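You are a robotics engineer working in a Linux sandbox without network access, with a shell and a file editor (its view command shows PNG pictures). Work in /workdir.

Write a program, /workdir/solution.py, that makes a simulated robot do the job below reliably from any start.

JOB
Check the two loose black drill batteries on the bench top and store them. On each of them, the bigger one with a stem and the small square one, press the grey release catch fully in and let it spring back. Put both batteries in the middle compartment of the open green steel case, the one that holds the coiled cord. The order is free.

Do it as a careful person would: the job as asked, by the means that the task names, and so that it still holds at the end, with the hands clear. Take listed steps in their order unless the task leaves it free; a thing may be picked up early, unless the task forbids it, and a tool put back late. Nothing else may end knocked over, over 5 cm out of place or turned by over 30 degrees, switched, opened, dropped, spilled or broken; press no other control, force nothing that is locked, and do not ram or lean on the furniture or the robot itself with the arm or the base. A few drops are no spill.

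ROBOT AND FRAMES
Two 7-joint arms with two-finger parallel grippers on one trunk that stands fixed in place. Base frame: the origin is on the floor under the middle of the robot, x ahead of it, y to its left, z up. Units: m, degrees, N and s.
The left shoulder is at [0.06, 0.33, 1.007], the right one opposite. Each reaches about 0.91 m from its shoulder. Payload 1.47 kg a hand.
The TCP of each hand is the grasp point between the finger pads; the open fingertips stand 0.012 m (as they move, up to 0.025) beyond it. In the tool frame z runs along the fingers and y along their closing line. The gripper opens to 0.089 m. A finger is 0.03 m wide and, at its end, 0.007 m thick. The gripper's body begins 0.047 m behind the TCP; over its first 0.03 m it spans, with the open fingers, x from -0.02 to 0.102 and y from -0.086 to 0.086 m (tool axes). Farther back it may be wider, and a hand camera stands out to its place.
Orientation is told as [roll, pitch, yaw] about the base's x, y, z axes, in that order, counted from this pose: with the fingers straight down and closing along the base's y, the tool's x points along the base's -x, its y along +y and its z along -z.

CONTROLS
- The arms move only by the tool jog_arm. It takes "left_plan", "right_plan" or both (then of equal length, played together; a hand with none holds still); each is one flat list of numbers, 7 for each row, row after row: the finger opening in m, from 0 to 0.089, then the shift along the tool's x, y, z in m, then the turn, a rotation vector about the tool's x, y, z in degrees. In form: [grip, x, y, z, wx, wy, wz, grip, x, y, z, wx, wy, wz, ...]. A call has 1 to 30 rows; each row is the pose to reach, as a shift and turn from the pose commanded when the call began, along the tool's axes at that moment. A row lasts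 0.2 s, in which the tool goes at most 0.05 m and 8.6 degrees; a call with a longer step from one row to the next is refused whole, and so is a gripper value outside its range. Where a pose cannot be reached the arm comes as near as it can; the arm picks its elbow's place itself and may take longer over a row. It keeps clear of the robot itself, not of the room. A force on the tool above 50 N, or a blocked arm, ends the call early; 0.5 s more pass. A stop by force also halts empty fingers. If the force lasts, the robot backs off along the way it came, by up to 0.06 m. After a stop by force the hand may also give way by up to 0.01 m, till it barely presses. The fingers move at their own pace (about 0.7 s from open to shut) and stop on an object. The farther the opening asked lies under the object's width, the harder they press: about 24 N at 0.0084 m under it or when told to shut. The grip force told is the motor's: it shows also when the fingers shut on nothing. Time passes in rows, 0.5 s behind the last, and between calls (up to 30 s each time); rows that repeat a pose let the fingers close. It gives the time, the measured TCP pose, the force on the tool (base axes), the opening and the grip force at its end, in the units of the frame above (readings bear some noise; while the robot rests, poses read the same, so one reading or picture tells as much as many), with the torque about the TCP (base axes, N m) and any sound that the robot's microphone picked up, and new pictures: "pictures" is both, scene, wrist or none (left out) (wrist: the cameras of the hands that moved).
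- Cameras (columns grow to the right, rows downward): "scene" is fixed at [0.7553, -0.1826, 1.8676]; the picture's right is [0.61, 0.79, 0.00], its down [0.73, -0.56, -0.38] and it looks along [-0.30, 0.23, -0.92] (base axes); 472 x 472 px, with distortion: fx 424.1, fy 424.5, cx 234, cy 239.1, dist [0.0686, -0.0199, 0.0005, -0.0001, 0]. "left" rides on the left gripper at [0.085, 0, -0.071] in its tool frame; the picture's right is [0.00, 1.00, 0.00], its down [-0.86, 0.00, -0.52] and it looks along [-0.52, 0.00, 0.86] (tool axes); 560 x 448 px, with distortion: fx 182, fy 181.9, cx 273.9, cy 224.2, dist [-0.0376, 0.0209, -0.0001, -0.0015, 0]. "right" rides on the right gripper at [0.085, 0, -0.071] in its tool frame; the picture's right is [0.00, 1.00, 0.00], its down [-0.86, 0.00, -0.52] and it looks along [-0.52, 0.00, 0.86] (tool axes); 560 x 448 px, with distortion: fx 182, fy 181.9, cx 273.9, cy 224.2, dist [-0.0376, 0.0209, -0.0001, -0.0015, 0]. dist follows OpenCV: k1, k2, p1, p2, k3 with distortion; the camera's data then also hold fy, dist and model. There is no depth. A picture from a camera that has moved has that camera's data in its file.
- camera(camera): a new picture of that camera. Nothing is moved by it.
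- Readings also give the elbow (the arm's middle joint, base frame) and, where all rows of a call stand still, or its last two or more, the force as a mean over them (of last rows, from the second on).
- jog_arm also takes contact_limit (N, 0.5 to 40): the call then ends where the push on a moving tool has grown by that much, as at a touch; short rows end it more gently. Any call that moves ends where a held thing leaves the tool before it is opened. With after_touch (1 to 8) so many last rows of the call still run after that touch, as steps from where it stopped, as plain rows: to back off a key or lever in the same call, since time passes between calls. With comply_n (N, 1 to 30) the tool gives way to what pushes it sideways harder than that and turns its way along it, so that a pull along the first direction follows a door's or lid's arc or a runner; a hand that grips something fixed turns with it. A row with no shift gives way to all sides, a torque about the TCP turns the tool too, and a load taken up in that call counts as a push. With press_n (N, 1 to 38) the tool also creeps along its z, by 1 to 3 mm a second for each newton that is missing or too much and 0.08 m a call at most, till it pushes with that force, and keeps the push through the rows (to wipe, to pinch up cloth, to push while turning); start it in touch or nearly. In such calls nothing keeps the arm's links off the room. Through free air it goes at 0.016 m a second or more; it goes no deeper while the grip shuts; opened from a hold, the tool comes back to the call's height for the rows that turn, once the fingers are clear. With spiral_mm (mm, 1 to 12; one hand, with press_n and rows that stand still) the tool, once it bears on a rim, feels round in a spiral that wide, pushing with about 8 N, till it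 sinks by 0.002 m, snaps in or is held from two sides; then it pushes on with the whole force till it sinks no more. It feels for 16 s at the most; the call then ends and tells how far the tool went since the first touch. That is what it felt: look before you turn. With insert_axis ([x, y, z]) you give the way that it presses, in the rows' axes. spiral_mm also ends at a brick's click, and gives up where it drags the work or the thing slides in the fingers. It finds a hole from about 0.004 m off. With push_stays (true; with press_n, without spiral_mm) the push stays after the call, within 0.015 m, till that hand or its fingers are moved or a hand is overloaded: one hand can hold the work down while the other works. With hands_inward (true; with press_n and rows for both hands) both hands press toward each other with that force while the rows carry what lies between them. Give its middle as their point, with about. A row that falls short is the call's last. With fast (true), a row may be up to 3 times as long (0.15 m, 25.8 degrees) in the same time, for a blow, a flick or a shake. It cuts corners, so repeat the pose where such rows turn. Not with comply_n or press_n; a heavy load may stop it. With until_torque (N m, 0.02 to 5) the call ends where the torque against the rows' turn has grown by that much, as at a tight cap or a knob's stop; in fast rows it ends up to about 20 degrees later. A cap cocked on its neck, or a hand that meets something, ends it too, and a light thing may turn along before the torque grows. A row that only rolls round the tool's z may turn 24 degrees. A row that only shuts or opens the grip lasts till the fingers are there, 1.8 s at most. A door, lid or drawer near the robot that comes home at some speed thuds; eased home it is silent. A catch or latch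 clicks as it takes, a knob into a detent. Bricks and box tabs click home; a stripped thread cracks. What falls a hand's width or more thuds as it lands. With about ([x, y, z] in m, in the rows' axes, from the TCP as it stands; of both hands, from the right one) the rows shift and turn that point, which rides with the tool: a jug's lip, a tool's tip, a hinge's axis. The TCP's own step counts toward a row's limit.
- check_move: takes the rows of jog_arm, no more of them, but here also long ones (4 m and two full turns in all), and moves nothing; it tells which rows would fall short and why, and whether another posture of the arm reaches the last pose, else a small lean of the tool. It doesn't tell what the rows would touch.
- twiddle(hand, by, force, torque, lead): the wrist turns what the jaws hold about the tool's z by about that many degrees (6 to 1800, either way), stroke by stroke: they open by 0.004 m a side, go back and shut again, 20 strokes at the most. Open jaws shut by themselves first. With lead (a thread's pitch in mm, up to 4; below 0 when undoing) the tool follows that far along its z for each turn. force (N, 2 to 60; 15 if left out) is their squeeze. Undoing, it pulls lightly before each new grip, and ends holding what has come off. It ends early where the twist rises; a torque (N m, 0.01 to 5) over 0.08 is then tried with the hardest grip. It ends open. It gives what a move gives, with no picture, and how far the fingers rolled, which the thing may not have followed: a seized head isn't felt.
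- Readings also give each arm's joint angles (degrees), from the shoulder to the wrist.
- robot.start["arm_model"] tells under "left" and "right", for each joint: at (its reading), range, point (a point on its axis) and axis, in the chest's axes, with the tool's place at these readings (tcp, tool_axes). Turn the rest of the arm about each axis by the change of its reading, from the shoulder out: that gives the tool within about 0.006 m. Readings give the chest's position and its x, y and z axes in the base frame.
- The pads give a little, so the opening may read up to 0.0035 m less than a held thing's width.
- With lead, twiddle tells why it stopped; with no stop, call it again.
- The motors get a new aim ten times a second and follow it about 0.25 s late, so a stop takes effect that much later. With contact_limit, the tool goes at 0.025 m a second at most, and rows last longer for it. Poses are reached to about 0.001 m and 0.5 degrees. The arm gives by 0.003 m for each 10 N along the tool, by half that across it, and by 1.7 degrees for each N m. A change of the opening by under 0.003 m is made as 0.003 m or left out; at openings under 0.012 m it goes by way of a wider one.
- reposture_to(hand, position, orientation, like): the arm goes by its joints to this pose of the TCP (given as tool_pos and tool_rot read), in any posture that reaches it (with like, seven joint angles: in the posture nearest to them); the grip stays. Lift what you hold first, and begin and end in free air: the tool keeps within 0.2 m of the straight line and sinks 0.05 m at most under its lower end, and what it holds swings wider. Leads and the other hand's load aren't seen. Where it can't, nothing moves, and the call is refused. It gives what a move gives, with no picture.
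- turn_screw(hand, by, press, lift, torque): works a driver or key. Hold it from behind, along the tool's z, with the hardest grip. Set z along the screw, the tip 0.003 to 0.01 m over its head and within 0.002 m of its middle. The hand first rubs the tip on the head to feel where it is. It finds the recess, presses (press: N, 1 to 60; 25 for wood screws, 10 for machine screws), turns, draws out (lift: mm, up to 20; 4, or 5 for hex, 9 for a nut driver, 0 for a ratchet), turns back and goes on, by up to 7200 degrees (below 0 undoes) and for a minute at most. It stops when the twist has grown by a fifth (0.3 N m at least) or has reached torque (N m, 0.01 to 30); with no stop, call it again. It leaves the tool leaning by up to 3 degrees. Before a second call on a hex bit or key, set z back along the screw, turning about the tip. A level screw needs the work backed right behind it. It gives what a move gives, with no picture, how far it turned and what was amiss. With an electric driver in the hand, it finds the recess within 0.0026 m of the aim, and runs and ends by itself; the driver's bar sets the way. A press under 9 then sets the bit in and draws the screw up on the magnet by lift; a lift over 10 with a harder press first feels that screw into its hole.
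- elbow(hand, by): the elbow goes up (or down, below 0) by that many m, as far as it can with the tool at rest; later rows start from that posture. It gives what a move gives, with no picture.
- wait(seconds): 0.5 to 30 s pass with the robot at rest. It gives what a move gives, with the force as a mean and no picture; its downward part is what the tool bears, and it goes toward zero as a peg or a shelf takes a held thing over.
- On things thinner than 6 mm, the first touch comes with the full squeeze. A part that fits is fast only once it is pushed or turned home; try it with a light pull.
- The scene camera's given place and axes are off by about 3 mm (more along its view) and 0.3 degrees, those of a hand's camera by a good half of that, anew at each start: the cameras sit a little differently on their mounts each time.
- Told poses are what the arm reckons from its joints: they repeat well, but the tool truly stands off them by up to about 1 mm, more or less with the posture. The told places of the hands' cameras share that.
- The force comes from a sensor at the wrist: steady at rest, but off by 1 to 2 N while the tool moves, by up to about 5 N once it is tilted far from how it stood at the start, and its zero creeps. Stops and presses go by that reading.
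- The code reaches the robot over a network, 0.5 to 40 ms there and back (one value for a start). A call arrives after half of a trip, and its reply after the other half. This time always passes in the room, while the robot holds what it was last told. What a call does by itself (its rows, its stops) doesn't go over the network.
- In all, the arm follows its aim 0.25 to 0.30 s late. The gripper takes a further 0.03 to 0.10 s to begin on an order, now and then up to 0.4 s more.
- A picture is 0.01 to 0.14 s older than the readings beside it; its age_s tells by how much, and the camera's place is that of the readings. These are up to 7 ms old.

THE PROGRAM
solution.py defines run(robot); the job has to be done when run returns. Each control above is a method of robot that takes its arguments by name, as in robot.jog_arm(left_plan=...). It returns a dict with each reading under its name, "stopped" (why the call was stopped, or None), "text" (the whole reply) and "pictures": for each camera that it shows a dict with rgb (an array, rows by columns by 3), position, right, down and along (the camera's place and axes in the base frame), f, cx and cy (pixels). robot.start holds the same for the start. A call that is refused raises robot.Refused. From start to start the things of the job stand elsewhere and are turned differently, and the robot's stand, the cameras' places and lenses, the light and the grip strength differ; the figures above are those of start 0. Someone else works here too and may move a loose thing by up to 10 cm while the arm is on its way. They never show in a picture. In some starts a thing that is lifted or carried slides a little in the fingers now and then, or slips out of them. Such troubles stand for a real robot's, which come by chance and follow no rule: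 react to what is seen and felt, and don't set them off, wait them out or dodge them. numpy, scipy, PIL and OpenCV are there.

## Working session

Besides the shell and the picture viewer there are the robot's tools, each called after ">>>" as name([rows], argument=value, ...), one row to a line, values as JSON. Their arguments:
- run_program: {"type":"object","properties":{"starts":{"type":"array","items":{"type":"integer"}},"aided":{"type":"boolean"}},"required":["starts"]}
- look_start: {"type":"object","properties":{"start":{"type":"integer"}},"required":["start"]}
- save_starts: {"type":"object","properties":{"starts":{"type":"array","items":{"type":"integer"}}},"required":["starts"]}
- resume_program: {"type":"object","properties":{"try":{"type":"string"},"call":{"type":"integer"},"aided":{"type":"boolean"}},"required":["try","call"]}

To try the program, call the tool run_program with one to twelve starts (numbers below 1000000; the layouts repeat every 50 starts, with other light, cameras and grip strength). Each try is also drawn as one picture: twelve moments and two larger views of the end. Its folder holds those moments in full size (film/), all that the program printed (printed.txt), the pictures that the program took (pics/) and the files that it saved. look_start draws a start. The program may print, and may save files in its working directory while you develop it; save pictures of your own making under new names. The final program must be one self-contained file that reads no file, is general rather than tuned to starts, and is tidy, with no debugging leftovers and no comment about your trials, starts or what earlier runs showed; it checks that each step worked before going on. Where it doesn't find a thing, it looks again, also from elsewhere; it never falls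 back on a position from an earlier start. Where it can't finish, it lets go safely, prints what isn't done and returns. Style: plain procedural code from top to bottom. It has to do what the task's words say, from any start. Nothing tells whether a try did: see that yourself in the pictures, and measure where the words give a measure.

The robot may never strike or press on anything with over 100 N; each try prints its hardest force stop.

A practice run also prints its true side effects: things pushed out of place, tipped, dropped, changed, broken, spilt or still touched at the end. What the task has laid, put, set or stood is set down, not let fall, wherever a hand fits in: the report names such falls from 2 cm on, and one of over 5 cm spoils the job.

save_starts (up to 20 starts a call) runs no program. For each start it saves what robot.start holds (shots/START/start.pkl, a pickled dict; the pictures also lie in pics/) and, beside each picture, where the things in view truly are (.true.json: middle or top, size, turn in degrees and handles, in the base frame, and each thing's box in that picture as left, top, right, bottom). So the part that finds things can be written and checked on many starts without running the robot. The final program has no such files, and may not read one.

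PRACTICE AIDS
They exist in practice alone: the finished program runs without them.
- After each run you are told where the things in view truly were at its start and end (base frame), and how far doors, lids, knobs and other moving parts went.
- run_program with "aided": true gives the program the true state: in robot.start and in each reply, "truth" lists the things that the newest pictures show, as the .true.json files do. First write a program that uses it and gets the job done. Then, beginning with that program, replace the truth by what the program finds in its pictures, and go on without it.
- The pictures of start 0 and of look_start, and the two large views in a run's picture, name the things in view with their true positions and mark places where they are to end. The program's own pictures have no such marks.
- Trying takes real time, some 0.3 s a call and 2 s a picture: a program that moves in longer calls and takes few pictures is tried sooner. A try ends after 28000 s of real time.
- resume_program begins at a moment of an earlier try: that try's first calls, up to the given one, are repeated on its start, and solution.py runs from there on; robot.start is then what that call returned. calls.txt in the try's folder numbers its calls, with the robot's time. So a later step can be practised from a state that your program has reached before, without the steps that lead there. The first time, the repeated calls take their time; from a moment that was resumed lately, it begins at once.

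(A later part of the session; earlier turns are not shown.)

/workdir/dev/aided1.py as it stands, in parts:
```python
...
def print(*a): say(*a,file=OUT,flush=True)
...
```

View /workdir/start0/pics/000_scene.png

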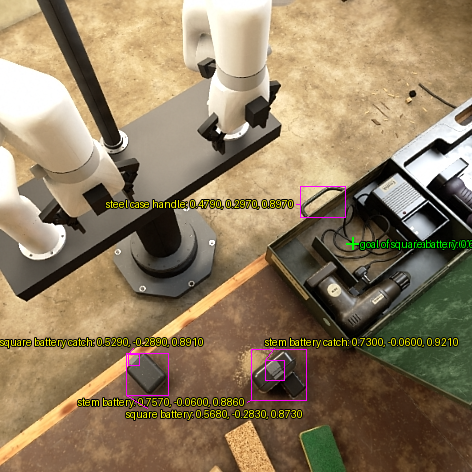

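>>> run_program(starts=[1,2,5,8,13,14], aided=true)

```text
start 1: the program ran to its end; ended at 123 s after 93 calls; force stops 0; side effects: none; picture: runs/007_start1/film.png
truly, at the start (base frame, m): stem battery catch middle [0.58, -0.21, 0.921], turned to -0.0 degrees (shut 0.0, open 7.0); stem battery middle [0.607, -0.21, 0.886], turned -90.0 degrees; steel case middle bay top [0.467, 0.155, 0.854], turned -90.0 degrees; square battery catch middle [0.42, -0.324, 0.891], turned to -0.0 degrees (shut 0.0, open 7.0); square battery middle [0.44, -0.29, 0.873], turned 59.0 degrees; steel drill case latch middle [0.354, 0.0, 0.902], turned to 172.0 degrees (shut 0.0, open 172.0); steel case handle middle [0.329, 0.147, 0.897], turned to 28.2 degrees (shut 0.0, open 85.0); box charger cord middle [0.465, 0.175, 0.871]; old cordless drill trigger middle [0.563, 0.054, 0.883], slid to -0.0 (shut 0.0, open 0.008); box charger plug middle [0.546, 0.105, 0.871], turned -174.0 degrees; steel drill case middle [0.506, 0.15, 0.896], turned -90.0 degrees; old cordless drill middle [0.556, 0.055, 0.883], turned 90.0 degrees; steel drill case latch middle [0.354, 0.3, 0.902], turned to 172.0 degrees (shut 0.0, open 172.0); box charger middle [0.488, 0.292, 0.903], turned -90.0 degrees; steel drill case lid middle [0.734, 0.15, 1.06], turned to 121.0 degrees (shut 0.0, open 121.0); old cordless drill chuck middle [0.608, 0.162, 0.882], turned to 0.4 degrees (shut 0.0, open 360.0)
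truly, at the end (base frame, m): stem battery catch middle [0.43, 0.108, 0.932], turned to -0.0 degrees (shut 0.0, open 7.0); stem battery middle [0.428, 0.139, 0.9], turned 3.0 degrees; steel case middle bay top [0.467, 0.155, 0.854], turned -90.0 degrees; square battery catch middle [0.495, 0.155, 0.908], turned to -0.0 degrees (shut 0.0, open 7.0); square battery middle [0.495, 0.193, 0.888], turned 90.0 degrees; steel drill case latch middle [0.354, 0.3, 0.902], turned to 172.0 degrees (shut 0.0, open 172.0); box charger middle [0.488, 0.292, 0.903], turned -90.0 degrees; steel case handle middle [0.329, 0.147, 0.897], turned to 28.4 degrees (shut 0.0, open 85.0); compact drill trigger middle [0.577, 0.472, 0.905], slid to -0.0 (shut 0.0, open 0.008); compact drill middle [0.561, 0.473, 0.905], turned 90.0 degrees; steel drill case middle [0.506, 0.15, 0.896], turned -90.0 degrees; box charger cord middle [0.466, 0.174, 0.864]; old cordless drill chuck middle [0.608, 0.162, 0.882], turned to 0.4 degrees (shut 0.0, open 360.0); box charger plug middle [0.546, 0.105, 0.871], turned 101.0 degrees; steel drill case lid middle [0.734, 0.15, 1.06], turned to 121.0 degrees (shut 0.0, open 121.0)
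truly, parts that move: stem battery catch turns from 0 (shut) to 7 (open) degrees: -0 at the start, -0 to 7 on the way, -0 at the end; square battery catch turns from 0 (shut) to 7 (open) degrees: -0 at the start, -0 to 7 on the way, -0 at the end; steel drill case latch turns from 0 (shut) to 172 (open) degrees: 172 at the start, 172 to 172 on the way, 172 at the end; steel case handle turns from 0 (shut) to 85 (open) degrees: 28.2 at the start, 28.2 to 28.4 on the way, 28.4 at the end; old cordless drill trigger slides from 0 (shut) to 8 (open) mm: -0 at the start, -0 to -0 on the way, -0 at the end; steel drill case latch turns from 0 (shut) to 172 (open) degrees: 172 at the start, 172 to 172 on the way, 172 at the end; steel drill case lid turns from 0 (shut) to 121 (open) degrees: 121 at the start, 121 to 121 on the way, 121 at the end; old cordless drill chuck turns from 0 (shut) to 360 (open) degrees: 0.4 at the start, 0.4 to 0.4 on the way, 0.4 at the end
stem right True | square right True | stem [-0.039 -0.016  0.046] 3.0 97 [0.859, 0.942]; square [0.028 0.038 0.034] 90.0 3 [0.862, 0.913]; plug 101.0 90 [0.854, 0.888]

start 2: the program ran to its end; ended at 137 s after 109 calls; force stops 0; side effects: none; picture: runs/007_start2/film.png
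truly, at the start (base frame, m): stem battery catch middle [0.73, -0.16, 0.921], turned to -0.0 degrees (shut 0.0, open 7.0); stem battery middle [0.757, -0.16, 0.886], turned -90.0 degrees; steel case middle bay top [0.617, 0.205, 0.854], turned -90.0 degrees; square battery catch middle [0.511, -0.111, 0.891], turned to -0.0 degrees (shut 0.0, open 7.0); square battery middle [0.548, -0.123, 0.873], turned -18.0 degrees; steel case handle middle [0.479, 0.197, 0.897], turned to 28.2 degrees (shut 0.0, open 85.0); steel drill case latch middle [0.504, 0.05, 0.902], turned to 172.0 degrees (shut 0.0, open 172.0); steel drill case latch middle [0.504, 0.35, 0.902], turned to 172.0 degrees (shut 0.0, open 172.0); box charger cord middle [0.615, 0.225, 0.871]; steel drill case middle [0.656, 0.2, 0.896], turned -90.0 degrees; box charger middle [0.638, 0.342, 0.903], turned -90.0 degrees
truly, at the end (base frame, m): stem battery catch middle [0.591, -0.126, 0.921], turned to -0.0 degrees (shut 0.0, open 7.0); stem battery middle [0.593, -0.098, 0.886], turned -3.0 degrees; steel case middle bay top [0.617, 0.205, 0.854], turned -90.0 degrees; square battery catch middle [0.644, 0.206, 0.906], turned to -0.0 degrees (shut 0.0, open 7.0); square battery middle [0.644, 0.244, 0.885], turned 90.0 degrees; steel drill case latch middle [0.504, 0.35, 0.902], turned to 172.0 degrees (shut 0.0, open 172.0); steel case handle middle [0.479, 0.197, 0.897], turned to 28.3 degrees (shut 0.0, open 85.0); box charger middle [0.638, 0.342, 0.903], turned -90.0 degrees; box charger cord middle [0.613, 0.217, 0.869]; steel drill case latch middle [0.504, 0.05, 0.902], turned to 172.0 degrees (shut 0.0, open 172.0); steel drill case middle [0.656, 0.2, 0.896], turned -90.0 degrees
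truly, parts that move: stem battery catch turns from 0 (shut) to 7 (open) degrees: -0 at the start, -0 to 7 on the way, -0 at the end; square battery catch turns from 0 (shut) to 7 (open) degrees: -0 at the start, -0 to 7 on the way, -0 at the end; steel case handle turns from 0 (shut) to 85 (open) degrees: 28.2 at the start, 28.2 to 28.3 on the way, 28.3 at the end; steel drill case latch turns from 0 (shut) to 172 (open) degrees: 172 at the start, 172 to 172 on the way, 172 at the end; steel drill case latch turns from 0 (shut) to 172 (open) degrees: 172 at the start, 172 to 172 on the way, 172 at the end; old cordless drill trigger slides from 0 (shut) to 8 (open) mm: -0 at the start, -0 to -0 on the way, -0 at the end; old cordless drill chuck turns from 0 (shut) to 360 (open) degrees: 0.4 at the start, 0.4 to 0.4 on the way, 0.4 at the end; old cordless drill direction switch slides from 0 (shut) to 12 (open) mm: 0 at the start, 0 to 0 on the way, -0 at the end
square left True | stem right False | stem left True | FAIL stopped in row 5 (left hand): the held thing left the tool; the comman 130.3 [array([-0.255, -0.566,  0.338]), array([-0.014, -0.268,  0.153])]
stem [-0.024 -0.303  0.032] -3.0 90 [0.85, 0.922]; square [0.027 0.039 0.031] 90.0 4 [0.858, 0.911]; plug 9.0 90 [0.854, 0.888]

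start 5: the program ran to its end; ended at 127 s after 94 calls; force stops 0; side effects: none; picture: runs/007_start5/film.png
truly, at the start (base frame, m): stem battery catch middle [0.63, -0.16, 0.921], turned to -0.0 degrees (shut 0.0, open 7.0); stem battery middle [0.657, -0.16, 0.886], turned -90.0 degrees; steel case middle bay top [0.517, 0.205, 0.854], turned -90.0 degrees; square battery catch middle [0.415, -0.229, 0.891], turned to -0.0 degrees (shut 0.0, open 7.0); square battery middle [0.451, -0.244, 0.873], turned -23.0 degrees; steel drill case latch middle [0.404, 0.05, 0.902], turned to 172.0 degrees (shut 0.0, open 172.0); steel case handle middle [0.379, 0.197, 0.897], turned to 28.2 degrees (shut 0.0, open 85.0); box charger cord middle [0.515, 0.225, 0.871]; steel drill case latch middle [0.404, 0.35, 0.902], turned to 172.0 degrees (shut 0.0, open 172.0); old cordless drill trigger middle [0.613, 0.104, 0.883], slid to -0.0 (shut 0.0, open 0.008); box charger plug middle [0.596, 0.155, 0.871], turned -174.0 degrees; old cordless drill middle [0.606, 0.105, 0.883], turned 90.0 degrees; steel drill case middle [0.556, 0.2, 0.896], turned -90.0 degrees
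truly, at the end (base frame, m): stem battery catch middle [0.483, 0.156, 0.931], turned to -0.0 degrees (shut 0.0, open 7.0); stem battery middle [0.479, 0.188, 0.9], turned 4.0 degrees; steel case middle bay top [0.517, 0.205, 0.854], turned -90.0 degrees; square battery catch middle [0.544, 0.203, 0.907], turned to -0.0 degrees (shut 0.0, open 7.0); square battery middle [0.545, 0.241, 0.887], turned 90.0 degrees; steel drill case latch middle [0.404, 0.35, 0.902], turned to 172.0 degrees (shut 0.0, open 172.0); box charger middle [0.538, 0.342, 0.903], turned -90.0 degrees; steel case handle middle [0.379, 0.197, 0.897], turned to 28.5 degrees (shut 0.0, open 85.0); box charger cord middle [0.516, 0.223, 0.865]; steel drill case middle [0.556, 0.2, 0.896], turned -90.0 degrees; compact drill trigger middle [0.627, 0.522, 0.905], slid to -0.0 (shut 0.0, open 0.008); compact drill middle [0.611, 0.523, 0.905], turned 90.0 degrees; steel drill case latch middle [0.404, 0.05, 0.902], turned to 172.0 degrees (shut 0.0, open 172.0); box charger plug middle [0.596, 0.155, 0.871], turned 164.0 degrees
truly, parts that move: stem battery catch turns from 0 (shut) to 7 (open) degrees: -0 at the start, -0 to 7 on the way, -0 at the end; square battery catch turns from 0 (shut) to 7 (open) degrees: -0 at the start, -0 to 7 on the way, -0 at the end; steel drill case latch turns from 0 (shut) to 172 (open) degrees: 172 at the start, 172 to 172 on the way, 172 at the end; steel case handle turns from 0 (shut) to 85 (open) degrees: 28.2 at the start, 28.2 to 28.5 on the way, 28.5 at the end; steel drill case latch turns from 0 (shut) to 172 (open) degrees: 172 at the start, 172 to 172 on the way, 172 at the end; old cordless drill trigger slides from 0 (shut) to 8 (open) mm: -0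 at the start, -0 to -0 on the way, -0 at the end; compact drill trigger slides from 0 (shut) to 8 (open) mm: -0 at the start, -0 to -0 on the way, -0 at the end; old cordless drill chuck turns from 0 (shut) to 360 (open) degrees: 0.4 at the start, 0.4 to 0.4 on the way, 0.4 at the end
stem right True | square left True | stem [-0.038 -0.017  0.046] 4.0 98 [0.857, 0.944]; square [0.028 0.036 0.033] 90.0 3 [0.862, 0.913]; plug 164.0 90 [0.854, 0.888]

start 8: the program ran to its end; ended at 111 s after 88 calls; force stops 0; side effects: none; picture: runs/007_start8/film.png
truly, at the start (base frame, m): stem battery catch middle [0.63, -0.21, 0.921], turned to -0.0 degrees (shut 0.0, open 7.0); stem battery middle [0.657, -0.21, 0.886], turned -90.0 degrees; steel case middle bay top [0.517, 0.155, 0.854], turned -90.0 degrees; square battery catch middle [0.417, -0.219, 0.891], turned to -0.0 degrees (shut 0.0, open 7.0); square battery middle [0.451, -0.239, 0.873], turned -31.0 degrees; steel case handle middle [0.379, 0.147, 0.897], turned to 28.2 degrees (shut 0.0, open 85.0); steel drill case latch middle [0.404, 0.0, 0.902], turned to 172.0 degrees (shut 0.0, open 172.0); box charger cord middle [0.515, 0.175, 0.871]; steel drill case latch middle [0.404, 0.3, 0.902], turned to 172.0 degrees (shut 0.0, open 172.0); steel drill case middle [0.556, 0.15, 0.896], turned -90.0 degrees; box charger plug middle [0.595, 0.105, 0.871], turned -174.0 degrees; box charger middle [0.537, 0.292, 0.903], turned -90.0 degrees; old cordless drill trigger middle [0.613, 0.054, 0.883], slid to -0.0 (shut 0.0, open 0.008); old cordless drill middle [0.606, 0.055, 0.883], turned 90.0 degrees; old cordless drill chuck middle [0.658, 0.162, 0.882], turned to 0.4 degrees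 (shut 0.0, open 360.0); steel drill case lid middle [0.784, 0.15, 1.06], turned to 121.0 degrees (shut 0.0, open 121.0)
truly, at the end (base frame, m): stem battery catch middle [0.481, 0.107, 0.932], turned to -0.0 degrees (shut 0.0, open 7.0); stem battery middle [0.479, 0.139, 0.9], turned 3.0 degrees; steel case middle bay top [0.517, 0.155, 0.854], turned -90.0 degrees; square battery catch middle [0.449, -0.204, 0.891], turned to -0.0 degrees (shut 0.0, open 7.0); square battery middle [0.488, -0.201, 0.873], turned 5.0 degrees; steel drill case latch middle [0.404, 0.3, 0.902], turned to 172.0 degrees (shut 0.0, open 172.0); box charger middle [0.537, 0.292, 0.903], turned -90.0 degrees; steel case handle middle [0.379, 0.147, 0.897], turned to 28.3 degrees (shut 0.0, open 85.0); box charger cord middle [0.516, 0.175, 0.868]; compact drill trigger middle [0.627, 0.472, 0.905], slid to -0.0 (shut 0.0, open 0.008); steel drill case middle [0.556, 0.15, 0.896], turned -90.0 degrees; compact drill middle [0.611, 0.473, 0.905], turned 90.0 degrees
truly, parts that move: stem battery catch turns from 0 (shut) to 7 (open) degrees: -0 at the start, -0 to 7 on the way, -0 at the end; square battery catch turns from 0 (shut) to 7 (open) degrees: -0 at the start, -0 to 7 on the way, -0 at the end; steel case handle turns from 0 (shut) to 85 (open) degrees: 28.2 at the start, 28.2 to 28.3 on the way, 28.3 at the end; steel drill case latch turns from 0 (shut) to 172 (open) degrees: 172 at the start, 172 to 172 on the way, 172 at the end; steel drill case latch turns from 0 (shut) to 172 (open) degrees: 172 at the start, 172 to 172 on the way, 172 at the end; old cordless drill trigger slides from 0 (shut) to 8 (open) mm: -0 at the start, -0 to -0 on the way, -0 at the end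; old cordless drill chuck turns from 0 (shut) to 360 (open) degrees: 0.4 at the start, 0.4 to 0.4 on the way, 0.4 at the end; steel drill case lid turns from 0 (shut) to 121 (open) degrees: 121 at the start, 121 to 121 on the way, 121 at the end
stem right True | square left True | FAIL stopped in row 9 (left hand): the held thing left the tool; the comman 103.9 [array([-0.157, -0.515,  0.336]), array([-0.006, -0.334,  0.073])]
stem [-0.038 -0.016  0.046] 3.0 97 [0.858, 0.942]; square [-0.029 -0.356  0.019] 5.0 0 [0.85, 0.896]; plug 176.0 90 [0.854, 0.888]

start 13: the program ran to its end; ended at 157 s after 120 calls; force stops 0; side effects: none; picture: runs/007_start13/film.png
truly, at the start (base frame, m): stem battery catch middle [0.58, -0.11, 0.921], turned to -0.0 degrees (shut 0.0, open 7.0); stem battery middle [0.607, -0.11, 0.886], turned -90.0 degrees; steel case middle bay top [0.467, 0.255, 0.854], turned -90.0 degrees; square battery catch middle [0.562, -0.231, 0.891], turned to -0.0 degrees (shut 0.0, open 7.0); square battery middle [0.536, -0.26, 0.873], turned -132.0 degrees; steel drill case latch middle [0.354, 0.1, 0.902], turned to 172.0 degrees (shut 0.0, open 172.0); steel case handle middle [0.329, 0.247, 0.897], turned to 28.2 degrees (shut 0.0, open 85.0); old cordless drill trigger middle [0.563, 0.154, 0.883], slid to -0.0 (shut 0.0, open 0.008); old cordless drill middle [0.556, 0.155, 0.883], turned 90.0 degrees; box charger plug middle [0.546, 0.205, 0.871], turned -174.0 degrees; box charger cord middle [0.465, 0.275, 0.871]; steel drill case middle [0.506, 0.25, 0.896], turned -90.0 degrees; steel drill case lid middle [0.734, 0.25, 1.06], turned to 121.0 degrees (shut 0.0, open 121.0); old cordless drill chuck middle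 [0.608, 0.262, 0.882], turned to 0.4 degrees (shut 0.0, open 360.0); steel drill case latch middle [0.354, 0.4, 0.902], turned to 172.0 degrees (shut 0.0, open 172.0); box charger middle [0.488, 0.392, 0.903], turned -90.0 degrees
truly, at the end (base frame, m): stem battery catch middle [0.429, 0.208, 0.932], turned to -0.0 degrees (shut 0.0, open 7.0); stem battery middle [0.429, 0.239, 0.9], turned 0.0 degrees; steel case middle bay top [0.467, 0.255, 0.854], turned -90.0 degrees; square battery catch middle [0.496, 0.254, 0.907], turned to -0.0 degrees (shut 0.0, open 7.0); square battery middle [0.495, 0.292, 0.885], turned 91.0 degrees; box charger middle [0.488, 0.392, 0.903], turned -90.0 degrees; steel case handle middle [0.329, 0.247, 0.897], turned to 28.5 degrees (shut 0.0, open 85.0); box charger cord middle [0.462, 0.273, 0.865]; steel drill case middle [0.506, 0.25, 0.896], turned -90.0 degrees; steel drill case latch middle [0.354, 0.1, 0.902], turned to 172.0 degrees (shut 0.0, open 172.0); box charger plug middle [0.546, 0.205, 0.871], turned 68.0 degrees; old cordless drill chuck middle [0.608, 0.262, 0.882], turned to 0.4 degrees (shut 0.0, open 360.0); steel drill case lid middle [0.734, 0.25, 1.06], turned to 121.0 degrees (shut 0.0, open 121.0); compact drill middle [0.561, 0.573, 0.905], turned 90.0 degrees; compact drill trigger middle [0.577, 0.572, 0.905], slid to -0.0 (shut 0.0, open 0.008); old cordless drill trigger middle [0.563, 0.154, 0.883], slid to -0.0 (shut 0.0, open 0.008)
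truly, parts that move: stem battery catch turns from 0 (shut) to 7 (open) degrees: -0 at the start, -0 to 7 on the way, -0 at the end; square battery catch turns from 0 (shut) to 7 (open) degrees: -0 at the start, -0 to 7 on the way, -0 at the end; steel drill case latch turns from 0 (shut) to 172 (open) degrees: 172 at the start, 172 to 172 on the way, 172 at the end; steel case handle turns from 0 (shut) to 85 (open) degrees: 28.2 at the start, 28.2 to 28.5 on the way, 28.5 at the end; old cordless drill trigger slides from 0 (shut) to 8 (open) mm: -0 at the start, -0 to -0 on the way, -0 at the end; steel drill case lid turns from 0 (shut) to 121 (open) degrees: 121 at the start, 121 to 121 on the way, 121 at the end; old cordless drill chuck turns from 0 (shut) to 360 (open) degrees: 0.4 at the start, 0.4 to 0.4 on the way, 0.4 at the end; steel drill case latch turns from 0 (shut) to 172 (open) degrees: 172 at the start, 172 to 172 on the way, 172 at the end
stem left True | square right False | square left True | stem [-0.038 -0.016  0.046] 0.0 96 [0.859, 0.94]; square [0.028 0.037 0.031] 91.0 5 [0.859, 0.912]; plug 68.0 90 [0.854, 0.888]

start 14: the program ran to its end; ended at 78 s after 61 calls; force stops 0; side effects: none; picture: runs/007_start14/film.png
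truly, at the start (base frame, m): stem battery catch middle [0.58, -0.16, 0.921], turned to -0.0 degrees (shut 0.0, open 7.0); stem battery middle [0.607, -0.16, 0.886], turned -90.0 degrees; steel case middle bay top [0.467, 0.205, 0.854], turned -90.0 degrees; square battery catch middle [0.419, -0.081, 0.891], turned to -0.0 degrees (shut 0.0, open 7.0); square battery middle [0.457, -0.073, 0.873], turned 12.0 degrees; steel drill case latch middle [0.354, 0.05, 0.902], turned to 172.0 degrees (shut 0.0, open 172.0); steel case handle middle [0.329, 0.197, 0.897], turned to 28.2 degrees (shut 0.0, open 85.0); box charger cord middle [0.465, 0.225, 0.871]; steel drill case latch middle [0.354, 0.35, 0.902], turned to 172.0 degrees (shut 0.0, open 172.0)
truly, at the end (base frame, m): stem battery catch middle [0.44, 0.119, 0.911], turned to -0.0 degrees (shut 0.0, open 7.0); stem battery middle [0.439, 0.075, 0.912], turned 1.0 degrees; steel case middle bay top [0.469, 0.22, 0.854], turned -92.0 degrees; square battery catch middle [0.418, -0.081, 0.891], turned to -0.0 degrees (shut 0.0, open 7.0); square battery middle [0.457, -0.072, 0.873], turned 12.0 degrees; steel drill case latch middle [0.361, 0.369, 0.902], turned to 172.0 degrees (shut 0.0, open 172.0); box charger middle [0.493, 0.356, 0.903], turned -92.0 degrees; steel case handle middle [0.333, 0.217, 0.894], turned to 35.7 degrees (shut 0.0, open 85.0); box charger cord middle [0.467, 0.239, 0.871]; steel drill case middle [0.507, 0.214, 0.896], turned -92.0 degrees; compact drill trigger middle [0.577, 0.523, 0.905], slid to -0.0 (shut 0.0, open 0.008); compact drill middle [0.561, 0.524, 0.905], turned 90.0 degrees; steel drill case latch middle [0.351, 0.069, 0.902], turned to 172.0 degrees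 (shut 0.0, open 172.0); box charger plug middle [0.546, 0.167, 0.871], turned -176.0 degrees; old cordless drill chuck middle [0.612, 0.223, 0.882], turned to 0.1 degrees (shut 0.0, open 360.0); steel drill case lid middle [0.736, 0.206, 1.06], turned to 121.0 degrees (shut 0.0, open 121.0)
truly, parts that move: stem battery catch turns from 0 (shut) to 7 (open) degrees: -0 at the start, -0 to 7 on the way, -0 at the end; square battery catch turns from 0 (shut) to 7 (open) degrees: -0 at the start, -0 to 7 on the way, -0 at the end; steel drill case latch turns from 0 (shut) to 172 (open) degrees: 172 at the start, 172 to 172 on the way, 172 at the end; steel case handle turns from 0 (shut) to 85 (open) degrees: 28.2 at the start, 28.2 to 35.7 on the way, 35.7 at the end; steel drill case latch turns from 0 (shut) to 172 (open) degrees: 172 at the start, 172 to 172 on the way, 172 at the end; compact drill trigger slides from 0 (shut) to 8 (open) mm: -0 at the start, -0 to -0 on the way, -0 at the end; old cordless drill chuck turns from 0 (shut) to 360 (open) degrees: 0.4 at the start, 0.1 to 0.4 on the way, 0.1 at the end; steel drill case lid turns from 0 (shut) to 121 (open) degrees: 121 at the start, 121 to 121 on the way, 121 at the end
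stem right True | FAIL stopped in row 18 (right hand): the held thing left the tool; the comm 68.2 [array([-0.018, -0.125,  0.162]), array([-0.107,  0.155,  0.336])]
stem [-0.025 -0.146  0.058] 1.0 56 [0.834, 0.99]; square [-0.002 -0.292  0.019] 12.0 0 [0.85, 0.896]; plug -176.0 90 [0.854, 0.888]
```

```bash
cd /workdir && cut -c1-230 runs/007_start14/log.txt | tail -32; echo; cut -c1-230 runs/007_start8/log.txt | grep -A30 -n "released" | tail -22 | head -12;  cut -c1-230 runs/007_start2/log.txt | tail -16| head -6
```

```text
g0.000 24.4 [0.4547, -0.0735, 0.8932] [-0.2, 0.0, 101.7] F [-0.8, -0.7, 5.3] T [-0.12, 0.18, 0.02] w 0.0815 27.9  []
7.0
half 25.5 [0.4544, -0.0737, 0.8913] [-0.1, 0.0, 101.7] F [-1.3, 0.1, -0.8] T [-0.1, 0.01, 0.01] w 0.0853 3.1  []
0
above 38.1 [0.579, -0.1596, 0.9556] [0.0, -0.1, -89.9] F [-0.2, 0.7, 0.2] T [-0.09, -0.02, 0.0] w 0.0 22.8  []
plan z [ 0.579      -0.16        0.94986873]
touch 40.2 [0.5794, -0.1602, 0.9503] [0.1, 0.3, -90.5] F [-0.3, 0.4, 0.8] T [-0.07, 0.0, 0.01] w 0.0 21.5 stopped in row 8 (right hand): the force on the tool changed by as much as  []
press 41.4 [0.5794, -0.1601, 0.9502] [0.3, 0.2, -90.5] F [-2.0, -0.3, 5.0] T [-0.12, 0.02, -0.02] w 0.0 22.4  []
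press 42.6 [0.5796, -0.16, 0.9487] [0.3, 0.2, -90.5] F [-3.9, -0.8, 7.6] T [-0.15, 0.07, -0.02] w 0.0 22.0  []
press 43.8 [0.5793, -0.1599, 0.9472] [0.4, 0.2, -90.5] F [-4.7, -1.4, 10.3] T [-0.11, 0.09, -0.02] w 0.0 22.2  []
press 45.0 [0.5795, -0.1598, 0.9471] [0.5, 0.2, -90.5] F [-5.8, -1.8, 14.1] T [-0.15, 0.11, -0.02] w 0.0 21.8  []
press 46.2 [0.5801, -0.1595, 0.9472] [0.6, 0.2, -90.5] F [-7.5, -2.7, 19.0] T [-0.14, 0.12, -0.03] w 0.0 21.7  []
7.0
up 47.5 [0.5794, -0.1596, 0.954] [0.1, 0.3, -90.4] F [-0.1, 0.0, 0.1] T [0.0, 0.0, -0.01] w 0.0 22.5  []
touch 49.4 [0.5793, -0.1608, 0.9504] [0.0, -0.1, -89.9] F [0.2, 0.1, 0.7] T [-0.01, 0.04, 0.01] w 0.0 22.3 stopped in row 7 (right hand): the force on the tool changed by as much as  []
down 60.6 [0.5869, -0.1808, 0.9087] [-0.2, 0.0, -90.1] F [0.3, 0.6, 0.3] T [-0.09, 0.04, 0.0] w 0.0803 0.0  []
grip 62.0 [0.5871, -0.1806, 0.9086] [-0.2, 0.0, -89.7] F [0.3, 1.5, 0.2] T [-0.22, 0.15, -0.02] w 0.0499 28.0  []
lifted 63.9 [0.5861, -0.1805, 0.9243] [0.4, 0.2, -90.2] F [1.1, 2.1, 2.0] T [0.0, -0.05, -0.04] w 0.0505 28.2  []
FAIL Traceback (most recent call last):
  File "solution.py", line 641, in run
    if transfer(job,name,plan): todo.remove(name)
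       ~~~~~~~~^^^^^^^^^^^^^^^
  File "solution.py", line 611, in transfer
    move(job,hand,*path,step=0.035); show(job,hand,'over'); snap(job,hand,'held over '+name)
    ~~~~^^^^^^^^^^^^^^^^^^^^^^^^^^^
  File "solution.py", line 280, in move
    raise RuntimeError(stopped)
RuntimeError: stopped in row 18 (right hand): the held thing left the tool; the commanded pose is now the measured one

left 68.2 [0.36, 0.3599, 1.1901] [0.1, 20.1, 179.9] F [-0.2, -0.4, 0.7] T [0.05, 0.01, 0.03] w 0.0887 0.0 stopped in row 18 (right hand): the held thing left the tool; the commanded []
right 68.2 [0.4489, 0.0799, 1.0158] [-0.4, 0.0, -8.8] F [0.0, 0.0, -0.3] T [0.0, -0.01, -0.02] w 0.0 22.3 stopped in row 18 (right hand): the held thing left the tool; the commanded []
   fail stem now [0.439, 0.075, 0.912] 1.0 56 [0.834, 0.99]

25:released 76.9 [0.5, 0.1208, 0.9232] [0.1, 0.2, -0.1] F [0.2, -1.3, 0.6] T [-0.02, 0.01, 0.02] w 0.0581 0.9  []
26-down 98.2 [0.4511, -0.2402, 0.8916] [0.2, 0.0, 148.6] F [0.0, -0.2, 0.2] T [0.03, 0.0, 0.0] w 0.0862 0.0  []
27-grip 100.1 [0.4509, -0.2399, 0.8918] [0.2, 0.0, 148.7] F [0.2, -1.4, 1.9] T [0.12, -0.01, -0.02] w 0.0562 27.8  []
28-lifted 101.2 [0.4506, -0.2385, 0.9043] [-0.2, 0.2, 149.2] F [0.0, 0.1, -3.5] T [-0.03, 0.01, 0.0] w 0.0562 27.7  []
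29-FAIL Traceback (most recent call last):
30-  File "solution.py", line 641, in run
31-    if transfer(job,name,plan): todo.remove(name)
32-       ~~~~~~~~^^^^^^^^^^^^^^^
33-  File "solution.py", line 611, in transfer
34-    move(job,hand,*path,step=0.035); show(job,hand,'over'); snap(job,hand,'held over '+name)
35-    ~~~~^^^^^^^^^^^^^^^^^^^^^^^^^^^
36-  File "solution.py", line 280, in move
grip 127.6 [0.6052, -0.1174, 0.9133] [0.0, 10.1, -179.9] F [-0.4, 0.4, 0.5] T [0.02, 0.01, -0.09] w 0.05 28.1  []
lifted 128.6 [0.6048, -0.1181, 0.9201] [-0.1, 10.1, -180.0] F [0.0, 0.4, -5.5] T [-0.09, -0.06, -0.02] w 0.05 28.0  []
FAIL Traceback (most recent call last):
  File "solution.py", line 641, in run
    if transfer(job,name,plan): todo.remove(name)
       ~~~~~~~~^^^^^^^^^^^^^^^
```

View /workdir/runs/007_start14/film.png

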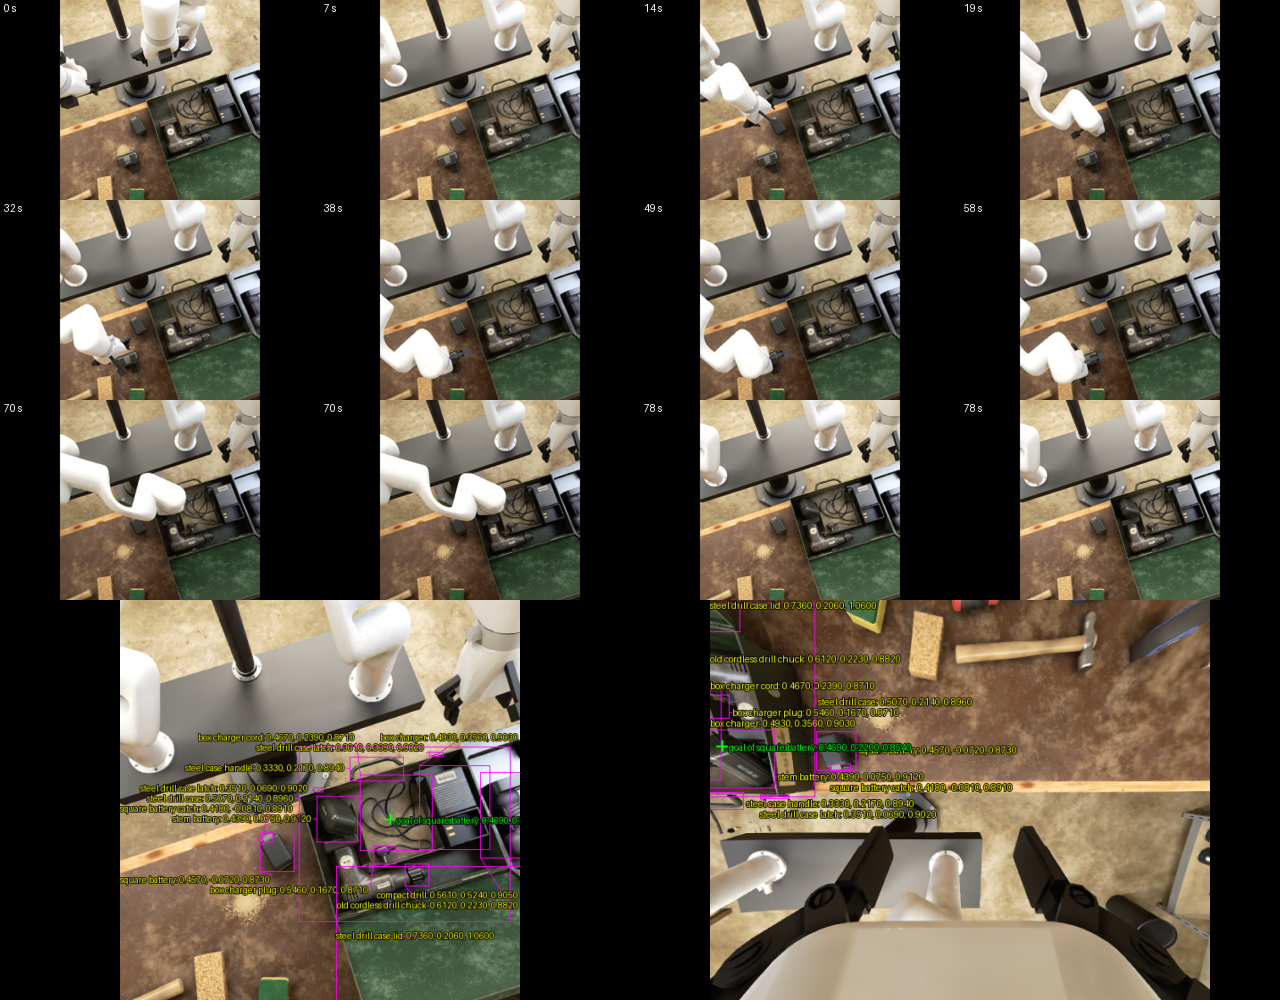

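```bash
cd /workdir && python3 -c "
import pickle
for s in (14,8,2):
  print(s)
  for e in pickle.load(open(f'runs/007_start{s}/log.pkl','rb')):
    T=e['truth']; print(' ',e['tag'],e['hand'],e['reply']['time'],T['steel case middle bay']['top'],T['steel case middle bay']['yaw'],T['stem battery']['centre'],T['square battery']['centre'],'bay' if 'steel case middle bay' in e['seen'] else '')
" | cut -c1-170 | awk 'NR<22 || /held|fail|^[0-9]/'; tail -8 runs/007_start14/calls.txt | cut -c1-300; ls runs/007_start14 runs/007_start14/film
```

```text
14
  survey left 6.7 [0.467, 0.205, 0.854] -90.0 [0.607, -0.16, 0.886] [0.457, -0.073, 0.873] bay
  survey right 6.7 [0.467, 0.205, 0.854] -90.0 [0.607, -0.16, 0.886] [0.457, -0.073, 0.873] bay
  survey scene 6.7 [0.467, 0.205, 0.854] -90.0 [0.607, -0.16, 0.886] [0.457, -0.073, 0.873] bay
  case left 8.6 [0.467, 0.205, 0.854] -90.0 [0.607, -0.16, 0.886] [0.457, -0.073, 0.873] bay
  look square right 14.0 [0.467, 0.205, 0.854] -90.0 [0.607, -0.16, 0.886] [0.457, -0.073, 0.873] bay
  pre squeeze right 19.2 [0.467, 0.205, 0.854] -90.0 [0.607, -0.16, 0.886] [0.457, -0.073, 0.873] bay
  squeezed right 24.4 [0.467, 0.205, 0.854] -90.0 [0.607, -0.16, 0.886] [0.456, -0.073, 0.873] bay
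  after squeeze right 27.5 [0.467, 0.205, 0.854] -90.0 [0.607, -0.16, 0.886] [0.458, -0.073, 0.873] bay
  look stem right 32.4 [0.467, 0.205, 0.854] -90.0 [0.607, -0.16, 0.886] [0.458, -0.073, 0.873] bay
  pre press right 37.2 [0.467, 0.205, 0.854] -90.0 [0.607, -0.16, 0.886] [0.458, -0.073, 0.873] bay
  pressed right 46.2 [0.467, 0.205, 0.854] -90.0 [0.609, -0.16, 0.886] [0.458, -0.073, 0.873] bay
  after press right 50.2 [0.467, 0.205, 0.854] -90.0 [0.609, -0.16, 0.886] [0.458, -0.073, 0.873] bay
  look stem right 54.3 [0.467, 0.205, 0.854] -90.0 [0.609, -0.16, 0.886] [0.458, -0.073, 0.873] bay
  pre grasp stem right 57.6 [0.467, 0.205, 0.854] -90.0 [0.609, -0.16, 0.886] [0.458, -0.073, 0.873] bay
  held stem right 63.9 [0.467, 0.205, 0.854] -90.0 [0.609, -0.161, 0.886] [0.458, -0.073, 0.873] bay
  fail left 70.3 [0.469, 0.22, 0.854] -92.0 [0.439, 0.075, 0.912] [0.457, -0.072, 0.873] bay
  fail right 70.3 [0.469, 0.22, 0.854] -92.0 [0.439, 0.075, 0.912] [0.457, -0.072, 0.873] bay
  fail scene 70.3 [0.469, 0.22, 0.854] -92.0 [0.439, 0.075, 0.912] [0.457, -0.072, 0.873] bay
  fail2 left 77.6 [0.469, 0.22, 0.854] -92.0 [0.439, 0.075, 0.912] [0.457, -0.072, 0.873] bay
  fail2 right 77.6 [0.469, 0.22, 0.854] -92.0 [0.439, 0.075, 0.912] [0.457, -0.072, 0.873] bay
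  fail2 scene 77.6 [0.469, 0.22, 0.854] -92.0 [0.439, 0.075, 0.912] [0.457, -0.072, 0.873] bay
8
  held stem right 62.0 [0.517, 0.155, 0.854] -90.0 [0.659, -0.21, 0.901] [0.451, -0.239, 0.873] bay
  held over stem right 67.9 [0.517, 0.155, 0.854] -90.0 [0.477, 0.142, 0.996] [0.451, -0.239, 0.873] bay
  held square left 101.2 [0.517, 0.155, 0.854] -90.0 [0.479, 0.139, 0.9] [0.45, -0.239, 0.886] bay
  fail left 105.9 [0.517, 0.155, 0.854] -90.0 [0.479, 0.139, 0.9] [0.488, -0.201, 0.873] bay
  fail right 105.9 [0.517, 0.155, 0.854] -90.0 [0.479, 0.139, 0.9] [0.488, -0.201, 0.873] bay
  fail scene 105.9 [0.517, 0.155, 0.854] -90.0 [0.479, 0.139, 0.9] [0.488, -0.201, 0.873] bay
  fail2 left 111.1 [0.517, 0.155, 0.854] -90.0 [0.479, 0.139, 0.9] [0.488, -0.201, 0.873] bay
  fail2 right 111.1 [0.517, 0.155, 0.854] -90.0 [0.479, 0.139, 0.9] [0.488, -0.201, 0.873] bay
  fail2 scene 111.1 [0.517, 0.155, 0.854] -90.0 [0.479, 0.139, 0.9] [0.488, -0.201, 0.873] bay
2
  held square left 65.8 [0.617, 0.205, 0.854] -90.0 [0.758, -0.16, 0.886] [0.548, -0.124, 0.89] bay
  held over square left 70.3 [0.617, 0.205, 0.854] -90.0 [0.758, -0.16, 0.886] [0.646, 0.242, 0.963] bay
  held stem right 98.9 [0.617, 0.205, 0.854] -90.0 [0.758, -0.161, 0.9] [0.644, 0.244, 0.885] bay
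  held over stem right 102.5 [0.617, 0.205, 0.854] -90.0 [0.588, -0.094, 0.92] [0.644, 0.244, 0.885] bay
  held stem left 128.6 [0.617, 0.205, 0.854] -90.0 [0.588, -0.095, 0.893] [0.644, 0.244, 0.885] bay
  fail left 132.3 [0.617, 0.205, 0.854] -90.0 [0.593, -0.098, 0.886] [0.644, 0.244, 0.885] bay
  fail right 132.3 [0.617, 0.205, 0.854] -90.0 [0.593, -0.098, 0.886] [0.644, 0.244, 0.885] bay
  fail scene 132.3 [0.617, 0.205, 0.854] -90.0 [0.593, -0.098, 0.886] [0.644, 0.244, 0.885] bay
  fail2 left 137.2 [0.617, 0.205, 0.854] -90.0 [0.593, -0.098, 0.886] [0.644, 0.244, 0.885] bay
  fail2 right 137.2 [0.617, 0.205, 0.854] -90.0 [0.593, -0.098, 0.886] [0.644, 0.244, 0.885] bay
  fail2 scene 137.2 [0.617, 0.205, 0.854] -90.0 [0.593, -0.098, 0.886] [0.644, 0.244, 0.885] bay
54 70.3 s camera
55 70.3 s camera
56 70.4 s camera
57 76.6 s jog_arm
58 77.6 s jog_arm
59 77.7 s camera
60 77.7 s camera
61 77.7 s camera
runs/007_start14:
calls.txt
film
film.png
log.pkl
log.txt
pics
printed.txt
solution.py

runs/007_start14/film:
00_0s.png
01_7s.png
02_14s.png
03_19s.png
04_32s.png
05_38s.png
06_49s.png
07_58s.png
08_70s.png
09_70s.png
10_78s.png
11_78s.png
```

```bash
cd /workdir && cat > dev/mont.py <<'EOF'
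import pickle,sys,numpy as np,cv2
def mont(ims,cols,path,gamma=1.0):
    h=max(i.shape[0] for i in ims); w=max(i.shape[1] for i in ims)
    rows=(len(ims)+cols-1)//cols
    M=np.zeros((rows*h,cols*w,3),np.uint8)
    for k,i in enumerate(ims):
        if i.ndim==2: i=np.dstack([i]*3)
        M[k//cols*h:k//cols*h+i.shape[0],k%cols*w:k%cols*w+i.shape[1]]=i
    if gamma!=1: M=(255*(M/255.)**gamma).astype(np.uint8)
    cv2.imwrite(path,M[...,::-1])
def label(im,t):
    im=np.ascontiguousarray(im).copy(); cv2.putText(im,t,(3,12),cv2.FONT_HERSHEY_SIMPLEX,0.42,(255,255,0),1,cv2.LINE_AA); return im
EOF
python3 -c "
import sys; sys.path.insert(0,'dev')
from mont import *
L=pickle.load(open('runs/007_start14/log.pkl','rb'))
sel=[e for e in L if (e['tag'],e['hand']) in [('case','left'),('fail','right'),('held stem','right'),('pre grasp stem','right'),('look square','right'),('fail2','left')]]
mont([label(e['pic']['rgb'],e['tag']) for e in sel],3,'pics/a.png')
"
```

```text
(no output)
```

View /workdir/pics/a.png

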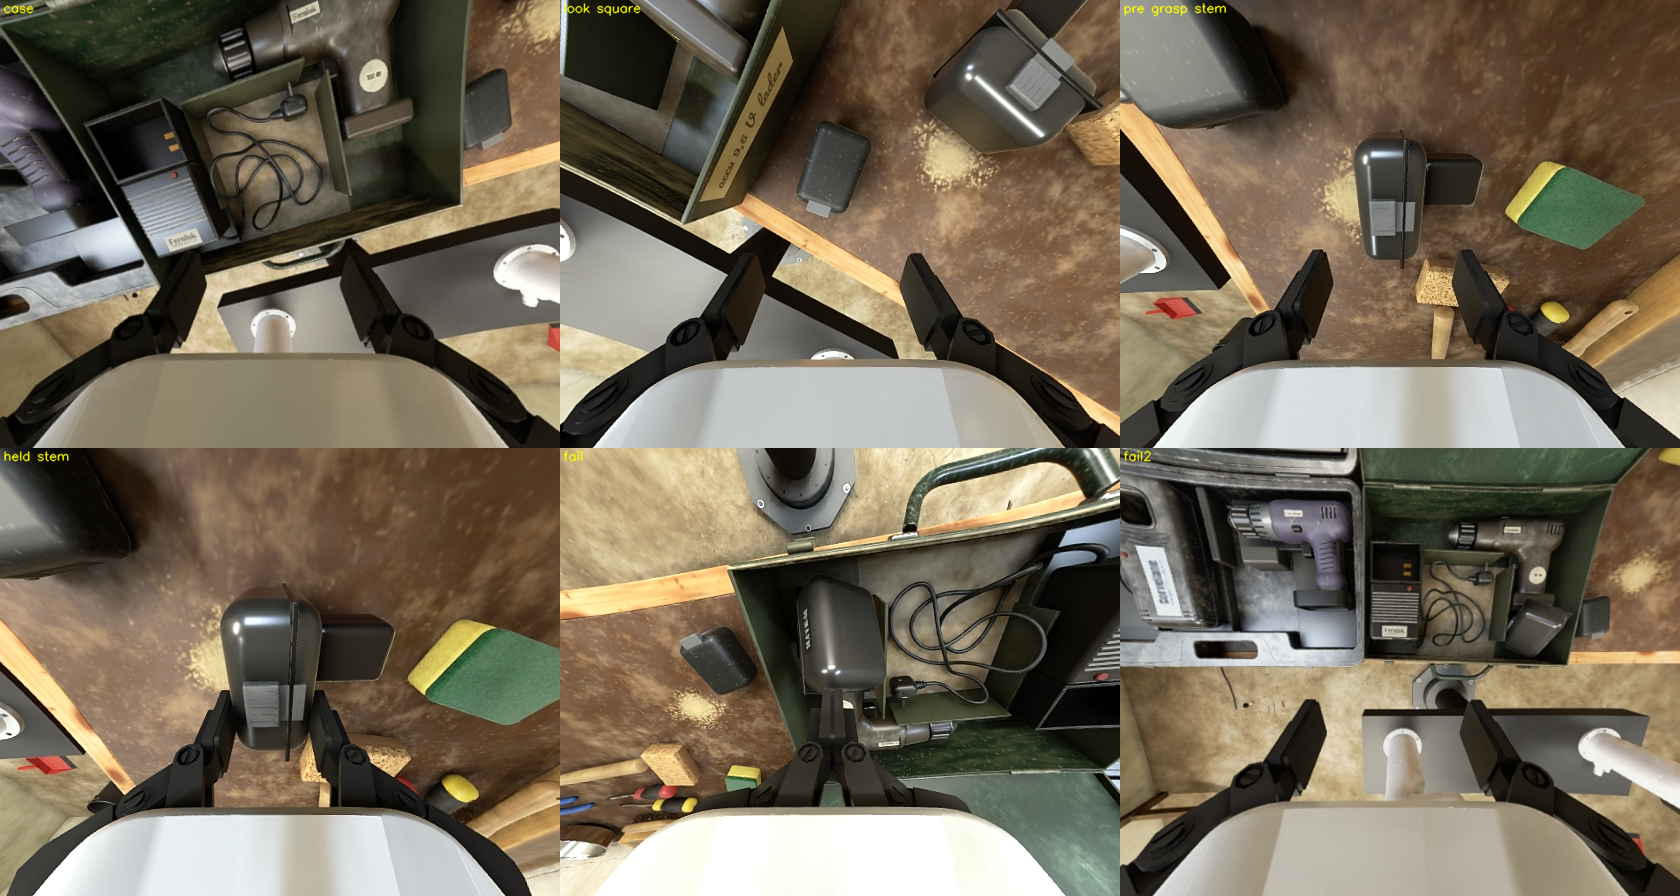

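```bash
cd /workdir && cat > dev/feat.py <<'EOF'
import sys; sys.path.insert(0,'dev')
from mont import *
import glob
ims=[]
for f,tag in [('007_start1','look square'),('007_start2','look stem'),('007_start5','look square'),('007_start14','fail'),('007_start13','final')]:
    L=pickle.load(open(f'runs/{f}/log.pkl','rb'))
    e=[e for e in L if e['tag']==tag and e['hand']!='scene'][-1 if tag=='fail' else 0]
    rgb=e['pic']['rgb'][:300,80:480]
    g=np.log(cv2.GaussianBlur(rgb.astype(np.float32),(0,0),0.8)+6)
    a=g[...,0]-g[...,2]; c=g[...,1]-(g[...,0]+g[...,2])/2; rg=g[...,0]-g[...,1]
    ims+=[label(rgb,f),np.clip(60+a*250,0,255).astype(np.uint8),np.clip(128+rg*400,0,255).astype(np.uint8),np.clip(128+c*600,0,255).astype(np.uint8)]
mont(ims,4,'pics/a.png')
EOF
python3 dev/feat.py
```

```text
(no output)
```

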